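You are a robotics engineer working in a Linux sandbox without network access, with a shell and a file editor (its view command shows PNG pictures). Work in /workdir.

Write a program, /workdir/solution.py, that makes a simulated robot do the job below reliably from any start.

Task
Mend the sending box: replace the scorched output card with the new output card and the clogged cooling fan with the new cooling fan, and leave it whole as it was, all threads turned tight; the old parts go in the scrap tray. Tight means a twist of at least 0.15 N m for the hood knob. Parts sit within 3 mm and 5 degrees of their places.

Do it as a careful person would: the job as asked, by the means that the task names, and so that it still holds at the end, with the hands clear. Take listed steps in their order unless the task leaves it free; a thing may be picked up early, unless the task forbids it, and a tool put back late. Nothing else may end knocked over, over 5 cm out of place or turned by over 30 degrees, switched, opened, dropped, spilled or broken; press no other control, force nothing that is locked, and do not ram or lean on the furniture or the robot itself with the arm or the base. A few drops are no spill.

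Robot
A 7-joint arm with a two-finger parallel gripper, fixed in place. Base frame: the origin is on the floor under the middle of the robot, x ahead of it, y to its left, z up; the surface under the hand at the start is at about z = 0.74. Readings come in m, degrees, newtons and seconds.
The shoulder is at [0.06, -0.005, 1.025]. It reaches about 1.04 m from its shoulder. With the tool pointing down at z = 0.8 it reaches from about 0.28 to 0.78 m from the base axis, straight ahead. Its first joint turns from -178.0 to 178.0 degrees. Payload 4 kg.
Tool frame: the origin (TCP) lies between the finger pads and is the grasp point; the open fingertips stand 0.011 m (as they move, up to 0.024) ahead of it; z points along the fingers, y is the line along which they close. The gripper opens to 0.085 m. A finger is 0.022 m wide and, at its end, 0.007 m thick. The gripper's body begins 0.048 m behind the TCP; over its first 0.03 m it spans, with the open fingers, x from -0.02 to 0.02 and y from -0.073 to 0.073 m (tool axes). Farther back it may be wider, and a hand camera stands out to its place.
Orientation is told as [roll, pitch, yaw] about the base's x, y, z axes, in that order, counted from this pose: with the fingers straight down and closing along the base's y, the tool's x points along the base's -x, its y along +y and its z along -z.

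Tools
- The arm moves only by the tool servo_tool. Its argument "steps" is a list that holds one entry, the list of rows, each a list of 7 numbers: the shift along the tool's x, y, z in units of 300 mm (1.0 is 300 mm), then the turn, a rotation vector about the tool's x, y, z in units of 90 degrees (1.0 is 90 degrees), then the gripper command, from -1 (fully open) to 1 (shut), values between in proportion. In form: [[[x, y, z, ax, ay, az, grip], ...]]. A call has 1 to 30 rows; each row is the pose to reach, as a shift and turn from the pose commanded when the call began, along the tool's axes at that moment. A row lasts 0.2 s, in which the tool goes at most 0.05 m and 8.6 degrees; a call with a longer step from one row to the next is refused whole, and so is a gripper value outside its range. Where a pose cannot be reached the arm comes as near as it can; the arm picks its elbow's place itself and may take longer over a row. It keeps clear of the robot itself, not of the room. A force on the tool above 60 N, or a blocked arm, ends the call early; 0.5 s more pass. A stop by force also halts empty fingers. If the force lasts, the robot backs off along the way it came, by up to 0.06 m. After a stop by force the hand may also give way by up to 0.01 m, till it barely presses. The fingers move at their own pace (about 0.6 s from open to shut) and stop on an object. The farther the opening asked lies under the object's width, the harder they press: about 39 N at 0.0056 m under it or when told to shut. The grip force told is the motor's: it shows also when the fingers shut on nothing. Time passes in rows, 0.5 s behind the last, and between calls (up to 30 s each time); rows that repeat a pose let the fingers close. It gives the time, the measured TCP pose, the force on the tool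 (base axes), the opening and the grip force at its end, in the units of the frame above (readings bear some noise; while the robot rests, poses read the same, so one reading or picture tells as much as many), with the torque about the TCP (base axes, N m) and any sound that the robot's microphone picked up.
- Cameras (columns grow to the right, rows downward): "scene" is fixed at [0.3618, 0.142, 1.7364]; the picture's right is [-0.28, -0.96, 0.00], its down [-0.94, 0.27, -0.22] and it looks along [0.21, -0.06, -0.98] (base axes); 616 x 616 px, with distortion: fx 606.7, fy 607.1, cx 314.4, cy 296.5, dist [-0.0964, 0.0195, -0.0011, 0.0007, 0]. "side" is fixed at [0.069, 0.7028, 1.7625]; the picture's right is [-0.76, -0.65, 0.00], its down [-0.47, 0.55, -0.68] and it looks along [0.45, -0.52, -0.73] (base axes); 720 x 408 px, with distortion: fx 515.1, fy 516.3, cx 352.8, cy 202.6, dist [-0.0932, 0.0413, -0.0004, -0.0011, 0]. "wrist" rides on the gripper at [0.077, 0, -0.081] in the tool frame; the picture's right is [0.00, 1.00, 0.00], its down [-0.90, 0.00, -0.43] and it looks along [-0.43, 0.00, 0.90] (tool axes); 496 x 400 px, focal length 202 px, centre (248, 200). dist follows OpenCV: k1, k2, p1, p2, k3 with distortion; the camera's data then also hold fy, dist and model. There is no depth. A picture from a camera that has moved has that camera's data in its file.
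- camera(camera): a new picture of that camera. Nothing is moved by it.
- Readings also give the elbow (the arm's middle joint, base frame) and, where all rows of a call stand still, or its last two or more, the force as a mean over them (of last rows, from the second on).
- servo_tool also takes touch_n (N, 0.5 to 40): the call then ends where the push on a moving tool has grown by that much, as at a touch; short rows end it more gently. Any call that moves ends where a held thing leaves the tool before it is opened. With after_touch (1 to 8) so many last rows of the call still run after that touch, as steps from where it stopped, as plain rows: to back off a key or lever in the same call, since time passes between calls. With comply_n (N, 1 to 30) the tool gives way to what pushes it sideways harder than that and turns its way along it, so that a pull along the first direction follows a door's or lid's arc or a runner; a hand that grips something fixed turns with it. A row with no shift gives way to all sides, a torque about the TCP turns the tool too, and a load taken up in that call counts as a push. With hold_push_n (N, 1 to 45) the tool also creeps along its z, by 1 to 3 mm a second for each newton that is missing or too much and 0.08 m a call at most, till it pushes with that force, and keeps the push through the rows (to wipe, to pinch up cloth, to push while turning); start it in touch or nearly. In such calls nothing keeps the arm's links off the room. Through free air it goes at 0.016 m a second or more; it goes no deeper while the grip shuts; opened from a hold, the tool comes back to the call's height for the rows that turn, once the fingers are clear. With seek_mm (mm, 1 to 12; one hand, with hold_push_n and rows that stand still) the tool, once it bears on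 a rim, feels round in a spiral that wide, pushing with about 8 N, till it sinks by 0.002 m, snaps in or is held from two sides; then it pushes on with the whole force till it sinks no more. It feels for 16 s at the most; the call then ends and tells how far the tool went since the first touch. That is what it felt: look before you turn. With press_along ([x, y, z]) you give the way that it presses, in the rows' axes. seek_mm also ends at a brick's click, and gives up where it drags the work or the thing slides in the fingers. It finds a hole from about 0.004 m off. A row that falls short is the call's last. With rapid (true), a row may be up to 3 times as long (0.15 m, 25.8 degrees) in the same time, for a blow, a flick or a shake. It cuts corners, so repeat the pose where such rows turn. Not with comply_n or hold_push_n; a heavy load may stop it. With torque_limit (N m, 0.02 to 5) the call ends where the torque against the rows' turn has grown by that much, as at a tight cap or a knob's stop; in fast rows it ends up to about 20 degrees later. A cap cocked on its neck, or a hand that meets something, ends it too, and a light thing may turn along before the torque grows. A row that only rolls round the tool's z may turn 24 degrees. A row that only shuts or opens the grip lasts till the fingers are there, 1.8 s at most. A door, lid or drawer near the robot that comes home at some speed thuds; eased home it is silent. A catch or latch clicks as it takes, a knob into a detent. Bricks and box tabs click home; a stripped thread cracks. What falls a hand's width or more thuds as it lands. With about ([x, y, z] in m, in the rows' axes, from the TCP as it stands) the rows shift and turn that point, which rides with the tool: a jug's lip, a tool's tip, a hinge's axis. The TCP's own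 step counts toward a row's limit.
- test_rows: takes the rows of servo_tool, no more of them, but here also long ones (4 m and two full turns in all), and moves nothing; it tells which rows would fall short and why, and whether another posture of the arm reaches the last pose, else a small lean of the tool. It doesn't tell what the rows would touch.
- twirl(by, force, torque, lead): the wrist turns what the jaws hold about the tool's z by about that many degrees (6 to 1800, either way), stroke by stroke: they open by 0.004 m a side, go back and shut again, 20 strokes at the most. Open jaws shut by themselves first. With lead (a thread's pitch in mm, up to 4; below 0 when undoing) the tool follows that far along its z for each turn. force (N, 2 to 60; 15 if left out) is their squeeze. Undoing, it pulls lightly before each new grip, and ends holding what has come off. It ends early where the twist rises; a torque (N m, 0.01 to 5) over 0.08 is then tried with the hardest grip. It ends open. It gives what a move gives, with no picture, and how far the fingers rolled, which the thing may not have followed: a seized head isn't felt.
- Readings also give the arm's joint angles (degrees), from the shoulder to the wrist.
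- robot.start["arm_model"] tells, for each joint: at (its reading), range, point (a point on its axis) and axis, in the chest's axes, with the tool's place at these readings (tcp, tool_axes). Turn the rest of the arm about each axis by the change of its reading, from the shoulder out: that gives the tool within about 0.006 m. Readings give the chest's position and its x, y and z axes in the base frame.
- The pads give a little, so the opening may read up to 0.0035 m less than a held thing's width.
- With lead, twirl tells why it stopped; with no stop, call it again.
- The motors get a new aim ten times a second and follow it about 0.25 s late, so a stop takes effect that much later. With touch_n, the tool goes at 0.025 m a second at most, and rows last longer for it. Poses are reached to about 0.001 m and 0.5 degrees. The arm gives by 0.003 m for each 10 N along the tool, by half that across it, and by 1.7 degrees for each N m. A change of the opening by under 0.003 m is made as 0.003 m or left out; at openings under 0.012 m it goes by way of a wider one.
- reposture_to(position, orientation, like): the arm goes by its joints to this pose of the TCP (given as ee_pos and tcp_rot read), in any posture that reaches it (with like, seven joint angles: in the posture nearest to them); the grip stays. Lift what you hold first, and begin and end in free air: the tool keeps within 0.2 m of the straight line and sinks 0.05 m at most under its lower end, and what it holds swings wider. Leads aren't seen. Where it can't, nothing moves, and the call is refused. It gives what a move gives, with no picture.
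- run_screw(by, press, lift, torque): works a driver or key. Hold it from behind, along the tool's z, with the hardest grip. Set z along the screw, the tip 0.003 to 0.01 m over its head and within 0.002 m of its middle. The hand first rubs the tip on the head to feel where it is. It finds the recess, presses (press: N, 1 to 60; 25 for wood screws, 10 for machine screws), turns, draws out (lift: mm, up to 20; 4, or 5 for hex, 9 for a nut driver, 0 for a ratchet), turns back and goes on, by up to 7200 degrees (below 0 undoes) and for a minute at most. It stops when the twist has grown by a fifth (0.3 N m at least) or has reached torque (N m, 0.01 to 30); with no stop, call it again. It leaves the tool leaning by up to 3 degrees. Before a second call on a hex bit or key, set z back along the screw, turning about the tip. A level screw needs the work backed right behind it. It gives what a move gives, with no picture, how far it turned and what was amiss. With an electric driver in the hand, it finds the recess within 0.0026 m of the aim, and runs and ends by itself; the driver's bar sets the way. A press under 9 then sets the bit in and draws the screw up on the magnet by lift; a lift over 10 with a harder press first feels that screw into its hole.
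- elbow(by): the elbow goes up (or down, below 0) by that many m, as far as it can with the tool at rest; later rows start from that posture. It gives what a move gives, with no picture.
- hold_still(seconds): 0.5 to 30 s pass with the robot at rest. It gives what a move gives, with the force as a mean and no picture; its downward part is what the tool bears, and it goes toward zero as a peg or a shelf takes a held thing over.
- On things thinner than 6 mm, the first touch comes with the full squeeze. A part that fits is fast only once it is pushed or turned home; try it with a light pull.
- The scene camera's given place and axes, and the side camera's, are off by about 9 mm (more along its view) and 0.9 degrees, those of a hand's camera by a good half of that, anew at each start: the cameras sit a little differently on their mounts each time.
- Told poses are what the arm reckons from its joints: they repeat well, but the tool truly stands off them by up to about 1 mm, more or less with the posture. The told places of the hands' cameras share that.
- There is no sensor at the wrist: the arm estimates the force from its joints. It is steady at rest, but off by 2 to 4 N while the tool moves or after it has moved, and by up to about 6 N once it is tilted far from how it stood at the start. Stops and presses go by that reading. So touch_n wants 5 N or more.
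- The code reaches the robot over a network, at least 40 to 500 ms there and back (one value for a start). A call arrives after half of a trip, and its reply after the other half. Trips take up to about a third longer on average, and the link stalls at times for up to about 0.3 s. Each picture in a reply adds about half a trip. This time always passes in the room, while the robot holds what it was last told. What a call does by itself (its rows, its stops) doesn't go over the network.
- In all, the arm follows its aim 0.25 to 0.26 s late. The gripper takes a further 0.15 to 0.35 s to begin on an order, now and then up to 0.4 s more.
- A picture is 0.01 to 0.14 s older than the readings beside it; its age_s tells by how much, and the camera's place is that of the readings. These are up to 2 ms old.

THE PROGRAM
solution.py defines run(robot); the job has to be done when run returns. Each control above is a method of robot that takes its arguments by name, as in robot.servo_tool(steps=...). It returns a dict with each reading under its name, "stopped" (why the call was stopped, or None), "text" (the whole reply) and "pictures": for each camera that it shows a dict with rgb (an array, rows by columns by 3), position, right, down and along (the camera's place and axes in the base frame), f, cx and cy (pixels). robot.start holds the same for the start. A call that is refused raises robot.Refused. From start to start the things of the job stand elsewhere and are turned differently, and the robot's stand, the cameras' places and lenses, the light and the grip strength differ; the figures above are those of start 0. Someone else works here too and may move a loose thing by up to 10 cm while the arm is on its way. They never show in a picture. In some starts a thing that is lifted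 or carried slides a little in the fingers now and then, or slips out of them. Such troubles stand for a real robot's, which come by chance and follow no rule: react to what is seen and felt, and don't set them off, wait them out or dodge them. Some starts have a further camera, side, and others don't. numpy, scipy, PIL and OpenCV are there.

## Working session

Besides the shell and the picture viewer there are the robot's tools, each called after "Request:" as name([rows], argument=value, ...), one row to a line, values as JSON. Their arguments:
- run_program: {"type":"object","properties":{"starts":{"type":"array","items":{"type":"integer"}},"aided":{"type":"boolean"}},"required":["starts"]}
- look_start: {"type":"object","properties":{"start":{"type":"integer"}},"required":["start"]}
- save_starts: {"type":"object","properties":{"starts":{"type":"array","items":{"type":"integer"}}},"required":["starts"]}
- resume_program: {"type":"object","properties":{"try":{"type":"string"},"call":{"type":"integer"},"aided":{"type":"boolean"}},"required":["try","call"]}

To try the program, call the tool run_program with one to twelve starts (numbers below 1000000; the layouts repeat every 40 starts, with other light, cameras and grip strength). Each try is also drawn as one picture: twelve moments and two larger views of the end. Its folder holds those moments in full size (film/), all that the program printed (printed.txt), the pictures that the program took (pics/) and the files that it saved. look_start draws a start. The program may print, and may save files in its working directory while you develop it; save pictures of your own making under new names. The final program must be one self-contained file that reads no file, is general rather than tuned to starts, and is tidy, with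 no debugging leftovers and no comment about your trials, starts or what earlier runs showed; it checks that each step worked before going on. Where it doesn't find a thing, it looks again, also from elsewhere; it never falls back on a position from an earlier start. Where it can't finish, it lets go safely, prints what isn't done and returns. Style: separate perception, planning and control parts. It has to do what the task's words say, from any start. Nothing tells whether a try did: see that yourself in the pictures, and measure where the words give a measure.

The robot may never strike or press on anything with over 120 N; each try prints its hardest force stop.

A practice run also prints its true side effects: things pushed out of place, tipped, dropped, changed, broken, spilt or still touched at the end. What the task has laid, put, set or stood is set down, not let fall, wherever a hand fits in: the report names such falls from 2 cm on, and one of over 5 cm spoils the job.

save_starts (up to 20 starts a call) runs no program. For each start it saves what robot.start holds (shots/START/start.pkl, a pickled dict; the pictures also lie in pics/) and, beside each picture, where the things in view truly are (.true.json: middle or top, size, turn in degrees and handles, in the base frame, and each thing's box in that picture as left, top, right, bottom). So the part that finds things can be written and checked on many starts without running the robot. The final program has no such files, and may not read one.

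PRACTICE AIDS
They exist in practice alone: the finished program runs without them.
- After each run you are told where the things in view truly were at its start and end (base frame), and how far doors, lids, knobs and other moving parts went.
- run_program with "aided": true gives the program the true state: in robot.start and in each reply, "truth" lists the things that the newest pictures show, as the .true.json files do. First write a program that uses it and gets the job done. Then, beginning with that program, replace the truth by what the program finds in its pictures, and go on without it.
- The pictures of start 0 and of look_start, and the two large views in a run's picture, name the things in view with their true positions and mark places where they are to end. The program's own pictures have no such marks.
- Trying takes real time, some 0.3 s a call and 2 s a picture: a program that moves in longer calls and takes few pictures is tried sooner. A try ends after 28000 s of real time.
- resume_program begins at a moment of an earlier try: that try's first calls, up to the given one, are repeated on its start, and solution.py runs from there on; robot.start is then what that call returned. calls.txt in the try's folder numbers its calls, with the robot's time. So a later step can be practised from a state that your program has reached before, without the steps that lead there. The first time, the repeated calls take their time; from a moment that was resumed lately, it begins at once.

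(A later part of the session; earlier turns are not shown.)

```bash
cd /workdir && cat src/40_planning.py src/50_control.py
```

```text
# ======================================================================
# Planning
# ======================================================================

class Reach:
    """What the arm can reach, reckoned with its elbow up."""

    def __init__(self, start):
        model = start["arm_model"]
        shoulder, elbow, wrist, tcp = (vec(*p) for p in (*model["point"][1:6:2], model["tcp"]))
        self.shoulder = vec(*start["chest position"]) + shoulder
        self.upper, self.fore = np.linalg.norm(elbow - shoulder), np.linalg.norm(wrist - elbow)
        self.hand = np.linalg.norm(tcp - wrist)
        self.shortest, self.longest = 0.26, self.upper + self.fore - 0.012

    def bearing(self, point):
        return heading(point - self.shoulder)

    def _to_wrist(self, tool):
        return tool.ahead(-self.hand).p - self.shoulder

    def wrist_angles(self, tool):
        """How far the wrist bends, and how far its last joint is from the middle of its range."""
        line = self._to_wrist(tool)
        span = min(np.linalg.norm(line), self.longest)
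        along = (span ** 2 + self.upper ** 2 - self.fore ** 2) / (2 * span)
        upward = unit(UP - unit(line) * unit(line)[2])
        forearm = unit(line) * (span - along) - upward * np.sqrt(max(self.upper ** 2 - along ** 2, 0.0))
        return (angle_between(forearm, tool.R[:, 2]),
                angle_between(np.cross(tool.R[:, 2], forearm), tool.R[:, 1]))

    def allows(self, tool):
        bend, roll = self.wrist_angles(tool)
        return self.shortest <= np.linalg.norm(self._to_wrist(tool)) <= self.longest and 12 < bend < 112 and roll < 150

    def nearest(self, tool):
        """The pose itself, or shifted level toward or from the shoulder until it is in reach."""
        line = self._to_wrist(tool)
        out = np.hypot(*line[:2])
        limits = np.sqrt(np.maximum(vec(self.shortest, self.longest) ** 2 - line[2] ** 2, 0.01))
        return tool.shifted((np.clip(out, *limits) - out) * unit(line * (1, 1, 0)))

    def glide(self, start, goal, step, roll=0.0):
        """Poses from start to goal, turning the way that keeps the last joint (now at roll) in range."""
        (yaw, lean), (goal_yaw, goal_lean) = yaw_and_lean(start), yaw_and_lean(goal)
        swing = wrap(goal_yaw - yaw)
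        if abs(swing) > 10 or start.gap(goal)[0] > 0.05:
            middle = self.bearing(start.p) + 180
            goal_middle = middle + wrap(self.bearing(goal.p) + 180 - middle)
            swing = goal_middle + wrap(goal_yaw - goal_middle) - (middle + roll + wrap(yaw - middle - roll))
        count = int(np.ceil(max(1, start.gap(goal)[0] / step, (abs(swing) + np.linalg.norm(goal_lean - lean)) / 8)))
        return [hand_pose(start.p + (goal.p - start.p) * t, yaw + swing * t, lean + (goal_lean - lean) * t)
                for t in np.arange(1, count + 1) / count]


class Bench:
    """The work bench and what is believed to stand on it."""

    LEAFLET_GAP, LEAFLET_SLOPE, LOOSE_HEIGHT = 0.175, 0.5, 0.084

    def __init__(self):
        self.level = BENCH_LEVEL
        self.box, self.hood, self.knob = Thing("box", BOX), Thing("hood", HOOD), Thing("hood knob", KNOB)
        self.new_card, self.old_card = Thing("new card", NEW_CARD), Thing("scorched card", OLD_CARD)
        self.new_fan, self.old_fan = Thing("new fan", NEW_FAN), Thing("clogged fan", OLD_FAN)
        self.sound_card, self.holder = Thing("sound card", NEW_CARD), Thing("spares holder", HOLDER)
        self.tray, self.puller = Thing("scrap tray", TRAY), Thing("module puller", PULLER)
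        self.things = [value for value in vars(self).values() if isinstance(value, Thing)]
        self.seats = {}
        self.front = None       # frame at the box as first seen, x pointing away from the robot
        self.edges = []
        self.blocked = []       # places that looked free and were not

    def under(self, pose):
        """The upright pose on the bench under a pose."""
        return standing(pose.p, pose.yaw).at_height(self.level)

    def place_box(self, pose):
        self.box.pose = pose
        for thing, seat in self.seats.items():
            thing.pose = pose @ seat

    def seat(self, thing, seat):
        self.seats[thing] = seat
        thing.pose = self.box.pose @ seat

    def lose(self, thing, near):
        self.seats.pop(thing, None)
        thing.pose, thing.last = None, near

    def in_tray(self, points):
        return np.all(np.abs(self.tray.pose.to_local(points)) < (0.075, 0.055, 0.04), axis=-1)

    def ground(self, centre, radius, step, margin=0.0):
        """Points round a centre on which something could rest: the bench's top and the tray's floor."""
        points = disc(centre * (1, 1, 0) + UP * self.level, radius, step)
        if self.tray.pose is not None:
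            points[self.in_tray(points), 2] += TRAY_FLOOR
        return points[self.on_bench(points, margin)]

    def stands_free(self, thing):
        """Whether a thing stands upright on the bench with room round it."""
        corners = corners_of(thing.kind.shape, thing.pose)
        return (thing.pose.tilt < 3 and corners[:, 2].min() < self.level + 0.003
                and self.on_bench(corners).all() and self.room(corners, [thing]) > 0.03)

    def solids(self, but=()):
        return [(thing.kind.shape, thing.pose) for thing in self.things if thing.pose is not None and thing not in but]

    def on_bench(self, points, margin=0.0):
        """Which points lie inside the bench's edges and in front of the leaflet."""
        inside = self.front.to_local(points)[:, 0] < self.LEAFLET_GAP + 0.03 - margin
        for normal, offset in self.edges:
            inside &= points @ normal < offset - margin
        return inside

    def _leaflet_room(self, points, things):
        """Distance to the slanted plane, behind the box and these things, that the hand stays in front of."""
        behind = [self.front.to_local(thing.pose.p)[0] + 0.025 for thing in things if thing.pose is not None]
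        local = self.front.to_local(points)
        room = max([self.LEAFLET_GAP, *behind]) + self.LEAFLET_SLOPE * local[:, 2] - local[:, 0]
        return room.min() / np.hypot(1, self.LEAFLET_SLOPE)

    def room(self, points, but=()):
        """The least distance from the points to anything on the bench."""
        least = 1.0 if self.front is None else self._leaflet_room(points, but)
        points = points[points[:, 2] < self.level + 0.13]
        for shape, pose in self.solids(but):
            local = pose.to_local(points)
            local = local[np.abs(local).max(axis=1) < 0.16]
            if len(local):
                least = min(least, *(part.distance(local).min() for part in shape))
        return least

    def clear_of_all(self, points):
        """Whether the points are over all loose things and well off all that is known."""
        return points[:, 2].min() > self.level + self.LOOSE_HEIGHT and self.room(points) > 0.016


def raised_clear(bench, reach, tool, points):
    """The tool's pose, raised until the points (tool frame) are clear of everything."""
    while tool.p[2] < 1.1 and not bench.clear_of_all(tool.to_world(points)):
        tool = reach.nearest(tool.raised(0.01))
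    return tool


def plan_route(bench, reach, start, goal, points, step, roll):
    """Poses that lead up, across and down again, with the points (tool frame) clear of everything."""
    for height in np.arange(min(start.p[2], goal.p[2]), 1.1, 0.01):
        first, last = (reach.nearest(pose.at_height(max(height, pose.p[2]))) for pose in (start, goal))
        if all(bench.clear_of_all(pose.to_world(points)) for pose in [first, *reach.glide(first, last, 0.008, roll)[::-1]]):
            break
    across = reach.glide(first, last, step, roll)
    rise = reach.glide(start, start.at_height(first.p[2]), 0.02) if first.p[2] > start.p[2] + 1e-4 else []
    sink = reach.glide(goal.at_height(last.p[2]), goal, 0.02) if last.p[2] > goal.p[2] + 1e-4 else []
    legs = [[reach.nearest(pose) for pose in leg] for leg in (rise, across, sink) if leg]
    return [pose for leg in legs for pose in leg + leg[-1:]]


ALL_ROUND = (-125, -45, 45, 125)


def view_poses(reach, point, swings=(-50, 50), height=0.10, aside=0.0):
    """Tool poses from which the hand camera looks at a point from several sides; from aside it looks aslant."""
    yaws = reach.bearing(point) + 180 + np.asarray(swings)
    return [reach.nearest(hand_pose(point + UP * height - aside * toward(yaw), yaw)) for yaw in yaws]


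def close_views(reach, kind, pose, height):
    """Two tool poses from which the hand camera sees a thing's broad side, with a good base between."""
    centre, thinnest = pose.p, pose.R[:, np.argmin(kind.shape[0].half)]
    swings = np.arange(-135, 136, 15)
    views = view_poses(reach, centre, swings, height)
    lines = [unit((view @ CAMERA_MOUNT).p - centre) for view in views]
    worth = [min(abs(line @ thinnest), 0.4) - 0.0005 * abs(swing) for line, swing in zip(lines, swings)]
    pairs = [(worth[i] + worth[j] + 0.6 * np.linalg.norm(lines[i] - lines[j]), i, j)
             for i, j in itertools.combinations(range(len(views)), 2) if swings[j] - swings[i] <= 120]
    return [views[i] for i in max(pairs)[1:]]


# A grip: its dislike, the tool's pose in the thing's frame, the thing's width there, and the
# opening that the jaws come with.
Grip = namedtuple("Grip", "dislike tool width opening")
# How to take a thing: the dislike, its pose (of those that look alike), and the grip.
Move = namedtuple("Move", "dislike pose grip")
APPROACH = 0.045
STEEPEST_LEAN = 62


def usual_grips(holds):
    for hold in holds:
        for side, lean, depth in itertools.product((-90, 90), hold.leans, hold.depths):
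            tool = hand_pose((0, 0, hold.pivot), hold.across + side, lean_toward(hold.across + 90, lean))
            yield Grip(hold.cost + 2 * (hold.depths[0] - depth), tool.ahead(depth / 1000 - fingertip_lead(hold.width)),
                       hold.width, hold.width + 2 * hold.room)


def makeshift_grips(shape, pose):
    """Grips from above on any two opposite faces of a thing at this pose, down to a pinch on a corner."""
    size, normals = shape[0].half.max(), shape[0].normals
    skin = np.vstack([part.skin(size / 30) for part in shape])
    for closing in normals[normals @ (1.0, 0.01, 1e-4) > 0]:
        steepest = unit(np.cross(closing, np.cross(-pose.R[2], closing)))
        if abs(closing @ pose.R[2]) > 0.85:
            continue
        for lean, aside in itertools.product(range(-50, 51, 10), (0.0, -0.4, 0.4, -0.8, 0.8, -1.1, 1.1)):
            fingers = turn(lean * closing) @ steepest
            axes = np.c_[np.cross(closing, fingers), closing, fingers]
            lane = skin @ axes
            lane = lane[np.abs(lane[:, 0] - aside * size) < 0.010]
            for depth in (0.018, 0.013, 0.010, 0.008, 0.006, 0.005, 0.004, 0.003) if len(lane) else ():
                tip = lane[:, 2].min() + depth
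                pinched = lane[lane[:, 2] < tip]
                width, middle = np.ptp(pinched[:, 1]), (pinched[:, 1].max() + pinched[:, 1].min()) / 2
                touched = pinched[np.abs(pinched[:, 1] - middle) > width / 2 - 0.0012]
                bite, span = tip - touched[:, 2].min(), np.ptp(touched[:, 0])
                if width > 0.07 or bite < 0.002 or bite * span < 2e-5:
                    continue
                tool = Pose(axes @ (aside * size, middle, tip - fingertip_lead(width)), axes)
                for (room, cramped), turned in itertools.product(((0.007, 0), (0.003, 25)), HALF_TURNS):
                    yield Grip(0.002 / (bite * span) + 15 * abs(aside) + cramped, tool @ Pose(R=turned),
                               width, max(width + 2 * room, 0.012))


def easy_poses(reach, poses):
    """Those of the (dislike, tool pose, ...) entries that are in reach, with the dislike of their awkwardness added."""
    for cost, tool, *rest in poses:
        lean = angle_between(tool.R[:, 2], -UP)
        if lean < STEEPEST_LEAN and reach.allows(tool) and reach.allows(tool.raised(0.025)):
            yield (cost + lean / 2 + 0.02 * reach.wrist_angles(tool)[1], tool, *rest)


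def hand_fits(bench, thing, tool, grip, margin=0.002):
    """Whether the hand can come to this pose and close or open there."""
    for opening, back in ((grip.width, 0.0), (grip.opening, 0.0), (grip.opening, 0.02), (grip.opening, APPROACH)):
        points = tool.ahead(-back).to_world(hand_points(round(1000 * opening)))
        if points[:, 2].min() < bench.level + 0.0005 or bench.room(points, [thing]) < margin:
            return False
    return True


def plan_set_down(bench, reach, thing, grip, goals):
    """The best of the goals, each a (dislike, pose), for a thing in this grip; None if none will do."""
    options = easy_poses(reach, [(cost, goal @ grip.tool, goal) for cost, goal in goals])
    return next(((cost, goal) for cost, tool, goal in sorted(options, key=lambda option: option[0])
                 if hand_fits(bench, thing, tool, grip)), None)


def plan_move(bench, reach, thing, pose, goals, firmly=False):
    """The best way to grip a thing at this pose and take it to one of the goals; None if there is none."""
    poses = [pose @ Pose(R=symmetry) for symmetry in thing.kind.turns]
    grips = usual_grips(hold for hold in thing.kind.holds if hold.firm or not firmly)
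    picks = easy_poses(reach, [(grip.dislike, alike @ grip.tool, alike, grip) for grip in grips for alike in poses])
    set_down = functools.lru_cache(maxsize=None)(lambda grip: plan_set_down(bench, reach, thing, grip, goals))
    least, best = min(cost for cost, _ in goals), None
    for cost, tool, alike, grip in sorted(picks, key=lambda pick: pick[0]):
        if best and cost + least >= best.dislike:
            break
        ending = hand_fits(bench, thing, tool, grip) and set_down(grip)
        if ending and (best is None or cost + ending[0] < best.dislike):
            best = Move(cost + ending[0], alike, grip)
    return best


def plan_rescue(bench, reach, thing):
    """The best way to get hold of a thing at all; None if there is none."""
    grips = makeshift_grips(thing.kind.shape, thing.pose)
    picks = sorted(easy_poses(reach, [(grip.dislike, thing.pose @ grip.tool, grip) for grip in grips]),
                   key=lambda pick: pick[0])
    return next((Move(cost, thing.pose, grip) for margin in (0.002, 0.0) for cost, tool, grip in picks
                 if hand_fits(bench, thing, tool, grip, margin)), None)


def rate_stations(bench, reach, thing, stations, goals, firmly):
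    """The stations, with the dislike of going on from each to one of the goals added."""
    onward = [plan_move(bench, reach, thing, pose, goals, firmly) for _, pose in stations]
    return [(cost + (move.dislike if move else 300), pose) for (cost, pose), move in zip(stations, onward)]


def free_spots(bench, reach, thing, pictures, wish):
    """Points of bare bench with room for a thing, each with its dislike, the best first."""
    large = thing is bench.hood
    half = thing.kind.shape[0].half[:2] + 0.004 if large else np.full(2, thing.kind.shape[0].half.max() + 0.004)
    foot = vec(*[(x, y, 0) for x in np.linspace(-half[0], half[0], 9) for y in np.linspace(-half[1], half[1], 9)])
    spots = disc(wish, 0.3, 0.0125)
    spots = spots[np.abs(np.linalg.norm((spots - reach.shoulder)[:, :2], axis=1) - 0.495) < 0.165]
    points = (spots[:, None] + foot @ bench.front.R.T).reshape(-1, 3)
    unfit = 600 * (1 - plain_bench(pictures, points)) + 2000 * ~bench.on_bench(points, 0.0 if large else 0.04)
    cost = 300 * np.linalg.norm(spots - wish, axis=1) + unfit.reshape(len(spots), -1).mean(axis=1)
    for place in bench.blocked:
        cost += 1000 * (np.linalg.norm((spots - place)[:, :2], axis=1) < half.max())
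    for other in bench.things:
        if other.pose is not None and other is not thing:
            local = other.pose.to_local(points * (1, 1, 0) + UP * other.pose.p[2])
            gap = np.min([part.distance(local * (1, 1, 0) + UP * part.centre[2]) for part in other.kind.shape], axis=0)
            gap = gap.reshape(len(spots), -1).min(axis=1)
            wanted = 0.014 if large and other is bench.tray else 0.045
            cost += 60 * ramp(gap, wanted, 0.008) + 1000 * (gap < 0.008)
    return [(cost[i], spots[i]) for i in np.argsort(cost)[:4] if cost[i] < 400]


def lays_on(thing, spots, yaws):
    """Goals for a thing to be set down on one of the spots, each a (dislike, point)."""
    goals = []
    for (cost, spot), (dislike, axes), yaw in itertools.product(spots, thing.kind.lays, yaws):
        pose = Pose(spot, about_z(yaw) @ axes)
        goals.append((cost + dislike, pose.raised(spot[2] - corners_of(thing.kind.shape, pose)[:, 2].min())))
    return goals


def tray_places(bench, thing):
    """Goals in the scrap tray, away from its walls and from what lies in it."""
    others = [other.pose.p for other in bench.things if other not in (thing, bench.tray) and other.pose is not None]
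    spots = bench.tray.pose.to_world([(x, 0, TRAY_FLOOR) for x in (-0.038, 0.0, 0.038)])
    crowding = [sum(100 * ramp(np.linalg.norm((spot - other)[:2]), 0.075, 0.03) for other in others) for spot in spots]
    return lays_on(thing, list(zip(crowding + vec(0, 30, 0), spots)), bench.tray.pose.yaw + np.arange(0, 360, 90))


# ======================================================================
# Control
# ======================================================================

class Arm:
    """Moves the tool by poses in the base frame and watches over what it holds."""

    GIVE = 0.0003       # m that the arm yields for each N along the tool

    def __init__(self, robot):
        self.robot = robot
        self.mount = CAMERA_MOUNT
        self.opening = robot.start["width"]
        self.holding = None     # width of the held thing
        self._read(robot.start)
        self._forget_aim()
        self._camera_bias = told_eye(robot.start["pictures"]["wrist"]).p - (self.pose @ CAMERA_MOUNT).p

    def _read(self, reply):
        self.reply = reply
        self.pose = Pose(reply["ee_pos"],
                         Rotation.from_euler("xyz", reply["tcp_rot"], degrees=True).as_matrix() @ FINGERS_DOWN)
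        self.force = vec(*reply["ft_force"])
        self.stopped = reply["stopped"] or ""
        if self.holding and ("left the tool" in self.stopped or reply["width"] < self.holding - 0.0055):
            self.holding = None
            self._forget_aim()
            raise Dropped("the held thing slipped out of the fingers")

    def _forget_aim(self):
        """Rows count from the commanded pose, which is not told: start to estimate it anew."""
        self.aim, self._readings = self.pose, 0

    def _refine_aim(self):
        self._readings += 1
        gain = max(1 / self._readings, 0.12)
        self.aim = Pose(self.aim.p + gain * (self.pose.p - self.aim.p),
                        turn(gain * rotvec(self.pose.R @ self.aim.R.T)) @ self.aim.R)

    @property
    def roll(self):
        return self.reply["joint angles"][6]

    def heard(self, sound):
        return any(line.startswith("heard") and sound in line for line in self.reply["text"].splitlines())

    def follow(self, poses, **options):
        """Go through the poses, one a row. Returns False if the robot stopped on the way."""
        grip = float(np.clip(1 - 2 * self.opening / FULL_OPENING, -1, 1))
        while poses:
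            steps = [self.aim.inverse() @ pose for pose in poses[:30]]
            steps = steps[:1] + list(itertools.takewhile(lambda step: np.linalg.norm(rotvec(step.R)) < 165, steps[1:]))
            rows = [[*map(float, step.p / 0.3), *map(float, rotvec(step.R) / 90), grip] for step in steps]
            start, self.aim, poses = self.aim, poses[len(rows) - 1], poses[len(rows):]
            self._read(self.robot.servo_tool(steps=[rows], **options))
            if self.stopped:
                line = unit(self.aim.p - start.p)
                self.aim = self.aim.shifted(line * (line @ (self.pose.p - self.aim.p)))
                if "touch_n" not in options or self.aim.gap(self.pose)[0] > 0.003:
                    self._forget_aim()
                return False
        return True

    def travel(self, poses):
        """Go through poses in free air and come to rest at the last."""
        goal = poses[-1]
        for _ in range(2):
            if not self.follow([*poses, goal]):
                raise Trouble("the arm was stopped: " + self.stopped)
            distance, angle = self.pose.gap(goal)
            if distance < 0.004 and angle < 2:
                return self._refine_aim()
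            self._forget_aim()
            if np.linalg.norm(self.force) > 10 or distance > 0.02:
                break
            poses = self.line_to(goal, 0.004)
        raise Trouble("the arm fell short of its goal")

    def line_to(self, goal, step):
        start = self.aim
        distance, angle = start.gap(goal)
        count = int(np.ceil(max(1, distance / step, angle / 4)))
        swing = rotvec(goal.R @ start.R.T)
        return [Pose(start.p + (goal.p - start.p) * t, turn(swing * t) @ start.R) for t in np.arange(1, count + 1) / count]

    def move(self, goal, step=0.01):
        self.travel(self.line_to(goal, step))

    def feel(self, goal, step=0.002, force=6):
        """Move straight toward the goal until something is touched. Returns whether it was."""
        return not self.follow(self.line_to(goal, step), touch_n=force)

    def seek(self, push):
        """Press down and feel round in a spiral until the held thing finds its hole."""
        self.follow([self.aim] * 2, hold_push_n=push, seek_mm=5, press_along=[*map(float, self.aim.R.T @ -UP)])
        self._forget_aim()

    def press(self, force, sound):
        """Press down step by step until just past the sound, or until the force is reached; then ease off."""
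        heard = False
        for _ in range(15):
            last = heard
            self.follow([self.aim.raised(-0.003 if last else -0.002)] * 2)
            heard = heard or self.heard(sound)
            if last or self.force[2] > force:
                break
        self.follow([self.aim.raised(min(self.GIVE * max(self.force[2] - 4, 0), 0.015))] * 2)
        return heard

    def reposture(self, position, bearing):
        """Go by the joints to a place in free air, with the elbow over the arm and the wrist mid-range."""
        try:
            self._read(self.robot.reposture_to(position=[*map(float, position)], orientation=[0, 0, wrap(bearing + 180)],
                                               like=[bearing, 20, 0, 85, 0, 75, 0]))
        except self.robot.Refused as reason:
            print(f"The arm keeps its posture: {reason}")
        self._forget_aim()

    def set_opening(self, opening):
        self.opening, self.holding = opening, None
        self.follow([self.aim] * 2)

    def close_on(self, width):
        """Shut the fingers. Returns whether they stopped on something of that width."""
        self.set_opening(0.0)
        if max(width - 0.004, 0.0008) < self.reply["width"] < width + 0.003:
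            self.holding = width
        return self.holding is not None

    def twirl(self, **options):
        self.holding = None
        self._read(self.robot.twirl(**options))
        self._forget_aim()
        self.opening = 0.0 if self.reply["grip_force"] > 5 else self.reply["width"]

    def look(self, camera="wrist"):
        data = self.robot.camera(camera=camera)["pictures"][camera]
        if camera != "wrist":
            return Picture(data)
        tool = told_eye(data).shifted(-self._camera_bias) @ CAMERA_MOUNT.inverse()
        return Picture(data, tool, self.mount, self.reply["width"])
```

```bash
cd /workdir && cat src/55_hand.py
```

```text
class Hand:
    """Moves about over the bench, takes things and sets them down."""

    def __init__(self, arm, reach, bench):
        self.arm, self.reach, self.bench = arm, reach, bench
        self.thing = None       # what is held
        self.held = None        # its pose in the tool frame
        self.grip = None        # the grip that the fingers are in, until they are drawn off

    def _points(self, opening):
        """Points in the tool frame all over the hand, as it is and at this opening, and over its load."""
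        widths = {int(np.clip(round(1000 * width), 0, 85)) for width in (self.arm.reply["width"], opening)}
        points = [hand_points(width)[::2] for width in widths]
        if self.thing:
            points += [self.held.to_world(part.skin(0.006)) for part in self.thing.kind.shape]
        return np.vstack(points)

    def go(self, goal, opening=FULL_OPENING, clear=False):
        """Take the tool to a pose, raised till it is clear if so asked, by a route that is clear of everything."""
        arm = self.arm
        points = self._points(arm.reply["width"] if self.thing else opening)
        goal = self.reach.nearest(goal)
        if clear:
            goal = raised_clear(self.bench, self.reach, goal, points)
        if not self.thing:
            arm.opening = opening
        arm.travel(plan_route(self.bench, self.reach, arm.aim, goal, points, 0.025 if self.thing else 0.04, arm.roll))

    def slide(self, goal, step):
        """Take the tool straight to a pose, or as near as is in reach."""
        self.arm.travel([self.reach.nearest(pose) for pose in self.arm.line_to(goal, step)])

    def unwind(self):
        """Take up the usual posture if the arm is turned far from it or has come to a joint's end."""
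        arm, reach = self.arm, self.reach
        bearing = reach.bearing(arm.pose.p)
        if abs(wrap(arm.reply["joint angles"][0] - bearing)) > 75 or "at its end" in arm.reply["text"]:
            high = reach.nearest(arm.aim.at_height(max(arm.aim.p[2], self.bench.level + 0.28)))
            arm.follow([reach.nearest(pose) for pose in arm.line_to(high, 0.02)])
            arm.reposture(reach.shoulder + 0.42 * toward(bearing) + UP * 0.05, bearing)

    def lift(self, height, step=0.004):
        self.slide(self.arm.aim.raised(height), step)

    def close_in(self, thing, grip):
        """From above, bring the open fingers round a thing."""
        arm, tool, self.grip = self.arm, thing.pose @ grip.tool, grip
        self.slide(tool.ahead(-0.03), 0.01)
        if arm.feel(tool, step=0.004, force=8) and arm.pose.gap(tool)[0] > 0.002:
            raise Trouble(f"the fingers met something on their way to the {thing.name}")
        arm.move(tool)

    def close_on(self, thing, pose):
        """Shut the fingers on a thing at this pose; the pads centre it and square it to the closing line."""
        self.bench.lose(thing, pose)
        if not self.arm.close_on(self.grip.width):
            raise Trouble(f"the fingers did not close on the {thing.name}")
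        miss = self.arm.pose.inverse() @ pose @ self.grip.tool
        square = turn(np.degrees(np.cross(miss.R[:, 1], (0, 1, 0))))
        self.thing, self.held = thing, Pose(miss.p * (1, 0, 1), square @ miss.R) @ self.grip.tool.inverse()

    def tool_for(self, pose):
        """The tool's pose that puts the held thing at this pose."""
        return pose @ self.held.inverse()

    def height_over(self, pose):
        return (self.arm.pose @ self.held).p[2] - pose.p[2]

    def best_of(self, goals):
        """The best of the goals for the present grip, as (dislike, pose); None if none will do."""
        return plan_set_down(self.bench, self.reach, self.thing, self.grip._replace(tool=self.held.inverse()), goals)

    def choose(self, goals):
        choice = self.best_of(goals)
        if choice is None:
            raise Trouble(f"the {self.thing.name} sits too awkwardly in the fingers")
        return choice[1]

    def lower(self, goal):
        """Lower the held thing until it bears on something. Returns whether that was about at the goal."""
        self.go(self.tool_for(goal.raised(0.035)))
        if self.arm.feel(self.tool_for(goal.raised(-0.016))) and self.height_over(goal) < 0.018:
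            return True
        self.lift(0.03)
        return False

    def lower_as_held(self, spot):
        """With the fingers straight down, lower the held thing over a spot until it or they touch."""
        tool = hand_pose(spot, yaw_and_lean(self.arm.aim)[0])
        tool = tool.raised(self._points(self.grip.width)[:, 2].max())
        self.go(tool.raised(0.035))
        self.arm.feel(tool.raised(-0.016))

    def let_go(self):
        """Open the fingers and draw them off."""
        arm = self.arm
        arm.set_opening(self.grip.opening)
        if self.thing:
            self.thing.pose = arm.pose @ self.held
        self.thing = self.grip = None
        self.slide(arm.aim.ahead(-APPROACH), 0.008)

    def note_drop(self):
        if self.thing:
            self.bench.lose(self.thing, self.arm.pose @ self.held)
            self.thing = None


def nearest_alike(pose, former, turns):
    """Of the poses that look the same, the one that is turned least from the former."""
    return min((pose @ Pose(R=symmetry) for symmetry in turns), key=lambda other: other.gap(former)[1])


class Lookout:
    """Takes the hand's camera round and keeps what is believed about the bench up to date."""

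    def __init__(self, hand):
        self.hand, self.arm, self.reach, self.bench = hand, hand.arm, hand.reach, hand.bench
        self.survey = []        # pictures of the whole work area
        self.views = {}         # for each loose thing: its last sighting and the pictures of it

    def look_from(self, poses):
        pictures = []
        if self.arm.aim.gap(poses[-1])[1] < self.arm.aim.gap(poses[0])[1]:
            poses = poses[::-1]
        for pose in poses:
            self.hand.go(pose, clear=True)
            pictures.append(self.arm.look())
        self.review(pictures)
        return pictures

    def overview(self, shift=(0.0, 0.0)):
        """Pictures of the whole work area from high up."""
        front = self.bench.front
        stations = ((-0.13, 0.17, 150), (-0.07, 0.02, 215), (-0.13, -0.20, 160))
        return self.look_from([hand_pose(front.to_world((x + shift[0], y + shift[1], 0.27)), front.yaw + yaw)
                               for x, y, yaw in stations])

    def _load(self, picture):
        """The held thing as a cover in a picture."""
        return [(self.hand.thing.kind.shape, picture.tool @ self.hand.held)] if self.hand.thing else []

    # ---- the box

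    def discover_box(self, cameras):
        """Find the closed box, and by it the bench's level and the hand camera's true place."""
        arm, reach, bench = self.arm, self.reach, self.bench
        anywhere, doubt, sighting = disc(vec(0.55, 0, bench.level), 0.55, CLOSED_BOX.grain), (8, 8, 8, 1, 1, 6), None
        for camera in cameras:
            if not believable(sighting):
                sighting = likeliest(search(CLOSED_BOX, [arm.look(camera)], anywhere, doubt=doubt))
        if not believable(sighting):
            bearing = wrap(reach.bearing(arm.pose.p) + 40, 120)
            self.hand.go(hand_pose(reach.shoulder + 0.4 * toward(bearing) + UP * 0.05, bearing + 180))
            raise Trouble("the box is not in sight")
        centre = bench.under(sighting.pose).p
        bearing = reach.bearing(centre)
        swings = (-120, -40, 40, 120) if arm.roll < 0 else (120, 40, -40, -120)
        poses = view_poses(reach, centre, swings, 0.18)
        poses += [hand_pose(centre + UP * 0.17, bearing + 180 + swings[-1] * 0.75, lean_toward(bearing + side, 24))
                  for side in (-75, 75)]
        pictures = [self.look_from([pose])[0] for pose in poses]
        sighting = likeliest(search(CLOSED_BOX, pictures[:1], disc(centre, 0.14, CLOSED_BOX.grain), doubt=doubt))
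        if not believable(sighting):
            raise Trouble("the box is not where it seemed to be")
        mount, fit = calibrate(pictures, bench.under(sighting.pose))
        if fit.support < 0.75:
            raise Trouble("the views of the box do not agree")
        arm.mount, bench.level, self.survey = mount, fit.pose.p[2], pictures[:4]
        bench.front = standing(fit.pose.p, bearing + wrap(fit.pose.yaw - bearing, 180))
        bench.place_box(bench.front)
        bench.seat(bench.hood, HOOD_SEAT)
        bench.seat(bench.knob, KNOB_SEAT)

    def measure_box(self, pictures):
        """Bring the box's pose up to date. Returns whether it was near where it was believed."""
        bench = self.bench
        shape, covers = BOX_SHAPE, [(thing.kind.shape, thing.pose) for thing in bench.seats]
        if bench.hood in bench.seats:
            shape, covers = [part for part in CLOSED_SHAPE if part.colour != "yellow"], []
        fit = fit_pose(pictures, shape, bench.box.pose, (3, 3, 0.3, 0.1, 0.1, 2), (8, 4, 2, 2),
                       covers + self._load(pictures[-1]))
        if fit.support > 0.6:
            bench.place_box(bench.under(fit.pose))
        return fit.support > 0.6

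    def find_box(self):
        """Look for the box where it was, and round about if it has been moved. Returns the pictures."""
        bench = self.bench
        kind, turns = (CLOSED_BOX, HALF_TURNS) if bench.hood in bench.seats else (BOX, [UPRIGHT])
        for height in (0.17, 0.26):
            pictures = self.look_from(view_poses(self.reach, bench.box.pose.p, height=height))
            if self.measure_box(pictures):
                return pictures
            sighting = likeliest(search(kind, pictures, disc(bench.box.pose.p, 0.15, kind.grain)))
            if believable(sighting):
                bench.place_box(nearest_alike(bench.under(sighting.pose), bench.box.pose, turns))
                if self.measure_box(pictures):
                    return pictures
        raise Trouble("the box is not to be seen")

    def check_seated(self, thing):
        """Look whether a part that was fitted is in its place. Returns how much too high it seems to sit."""
        pictures = self.find_box()
        sighting = Evidence(pictures, thing.kind.shape[:1], self.bench.solids([thing])).sighting(
            thing.pose, (2, 2, 3, 2, 2, 2), thing.kind.grain)
        if sighting.support < 0.35 or sighting.support > 0.7 and sighting.pose.gap(thing.pose)[0] > 0.004:
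            self.bench.lose(thing, thing.pose)
            raise Trouble(f"the {thing.name} does not sit in its place")
        return sighting.pose.p[2] - thing.pose.p[2]

    # ---- loose things

    def sightings(self, thing, pictures, centre, radius, guesses=()):
        """Sightings of a thing within a radius: resting on the bench and, given guesses, in any other attitude."""
        bench, kind = self.bench, thing.kind
        others = bench.solids([thing])
        found = search(kind, pictures, bench.ground(centre, radius, kind.grain), others)
        if guesses and kind.holds:
            ground, heights = bench.ground(centre, radius, 2 * kind.grain), np.arange(0.004, 0.11, 2 * kind.grain)
            places = np.vstack([ground + UP * height for height in heights])
            found += search_tumbled(kind, pictures, places, bench.level - 0.001, others, guesses)
        return [sighting for sighting in found if bench.on_bench(sighting.pose.p[None])[0]]

    def accept(self, thing, sighting, pictures):
        """Believe a sighting; a thing that looks alike both ways round keeps the way it had."""
        bench, former = self.bench, thing.pose or thing.last
        thing.pose, self.views[thing] = sighting.pose, (sighting, pictures)
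        if thing is bench.hood:
            thing.pose = nearest_alike(thing.pose, former, HALF_TURNS)
        if thing is bench.knob:
            thing.pose = knob_the_right_way(pictures, thing.pose)
        if sighting.shape is CARD_OVER_HOLDER:
            bench.holder.pose = bench.under(thing.pose)

    def take_stock(self):
        """Look over the work area for the bench's edges and for the things that stand upright round the box."""
        bench, front = self.bench, self.bench.front
        self.survey += self.overview()
        edges = [bench_edge(self.survey, front.p, front.yaw + side + np.arange(-3, 4)) for side in (90, 180)]
        bench.edges = [edge for edge in edges if edge]
        for thing in (bench.tray, bench.puller, bench.new_card, bench.new_fan):
            ground = bench.ground(front.p, 0.42, thing.kind.grain, margin=0.033)
            sighting = likeliest(search(thing.kind, self.survey, ground, bench.solids([thing]), thing.kind.rests[:1]))
            if believable(sighting):
                self.accept(thing, sighting, self.survey)

    def review(self, pictures):
        """Follow the hood and the tray where the pictures show that they were moved. Returns whether one was."""
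        bench, moved = self.bench, False
        for thing in (bench.hood, bench.tray):
            if thing.pose is None or thing in bench.seats:
                continue
            fit = fit_pose(pictures, thing.kind.rests[0].shape, thing.pose, np.ones(6), (3, 2),
                           bench.solids([thing]) + self._load(pictures[-1]))
            if fit.count > 40 and fit.support < 0.3:
                sighting = likeliest(self.sightings(thing, pictures, thing.pose.p, 0.13))
                if merit(sighting) > 1.3:
                    self.accept(thing, sighting, pictures)
                    moved = True
        return moved

    def inspect(self, thing, pose, earlier=(), lenience=0.0):
        """Look closely at where a thing may be, from all round unless it plainly rests there. Returns whether it is there."""
        scale = 1.5 if thing.kind.shape[0].half.max() > 0.05 else 1.0
        pictures = self.look_from(close_views(self.reach, thing.kind, pose, 0.10 * scale))
        sighting = likeliest(self.sightings(thing, pictures, pose.p, 0.03))
        if earlier or merit(sighting) < 1.4:
            pictures += [*earlier, *self.look_from(view_poses(self.reach, pose.p, ALL_ROUND, 0.11 * scale, 0.09 * scale))]
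            sighting = likeliest(self.sightings(thing, pictures, pose.p, 0.03, guesses=[pose]))
        if believable(sighting, lenience):
            self.accept(thing, sighting, pictures)
        return believable(sighting, lenience)

    def find(self, thing):
        """Look closely at a loose thing; if it is not where it was believed, look round there, then all over."""
        bench = self.bench
        if thing.pose is not None:
            if self.inspect(thing, thing.pose):
                return
            bench.lose(thing, thing.pose)
        for sweep, shift in enumerate(([None] if thing.last else []) + [(0, 0), (0.05, 0.07), (-0.04, -0.07)]):
            if shift is None:
                centre, radius = bench.under(thing.last).p, 0.22
                pictures = self.look_from(view_poses(self.reach, centre, ALL_ROUND, 0.28 if thing is bench.hood else 0.17))
            else:
                centre, radius, pictures = bench.front.p, 0.5, self.overview(shift)
            if bench.hood.pose is not None:
                self.measure_box(pictures)
            for pose in leads(self.sightings(thing, pictures, centre, radius, guesses=[thing.last or bench.front]), 3):
                if self.inspect(thing, pose, pictures, 0.04 * sweep):
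                    return
        raise GiveUp(f"the {thing.name} is not to be found")

    def locate(self, thing):
        if thing in self.bench.seats:
            self.find_box()
        else:
            self.find(thing)

    def confirm(self, thing):
        """One more look from where the hand is. Returns whether the thing and those round it are as believed."""
        former, picture = thing.pose, self.arm.look()
        if self.review([picture]):
            return False
        if thing in self.bench.seats:
            seen = self.measure_box([picture])
            thing.pose = nearest_alike(thing.pose, former, thing.kind.turns)
            return seen
        sighting, views = self.views[thing]
        others = self.bench.solids([thing]) + self._load(picture)
        alone, jointly = (fit_pose(pictures, sighting.shape, former, np.minimum(sighting.doubt, 1), (3, 2, 2), others,
                                   lookalikes(others, sighting.shape[0].colour))
                          for pictures in ([picture], [*views, picture]))
        seen = alone.support > 0.5 or alone.count < 8
        if seen:
            thing.pose = jointly.pose
        return seen

    # ---- the held thing

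    def check_grip(self, picture, widely=False):
        """Refit how the held thing sits in the fingers. Returns whether the picture shows that well."""
        hand = self.hand
        fit = pose_in_hand(hand.thing.kind, picture, hand.held, self.bench.solids(), widely)
        sure = fit.count >= 12 and fit.support > (0.55 if widely else 0.72)
        if sure:
            hand.held = fit.pose
        return sure

    def measure_grip(self, spot):
        """Hold the thing over a spot of bare bench to see how it sits in the fingers."""
        self.hand.go(hand_pose(spot + UP * 0.09, yaw_and_lean(self.arm.aim)[0]))
        return self.check_grip(self.arm.look(), widely=True)
```

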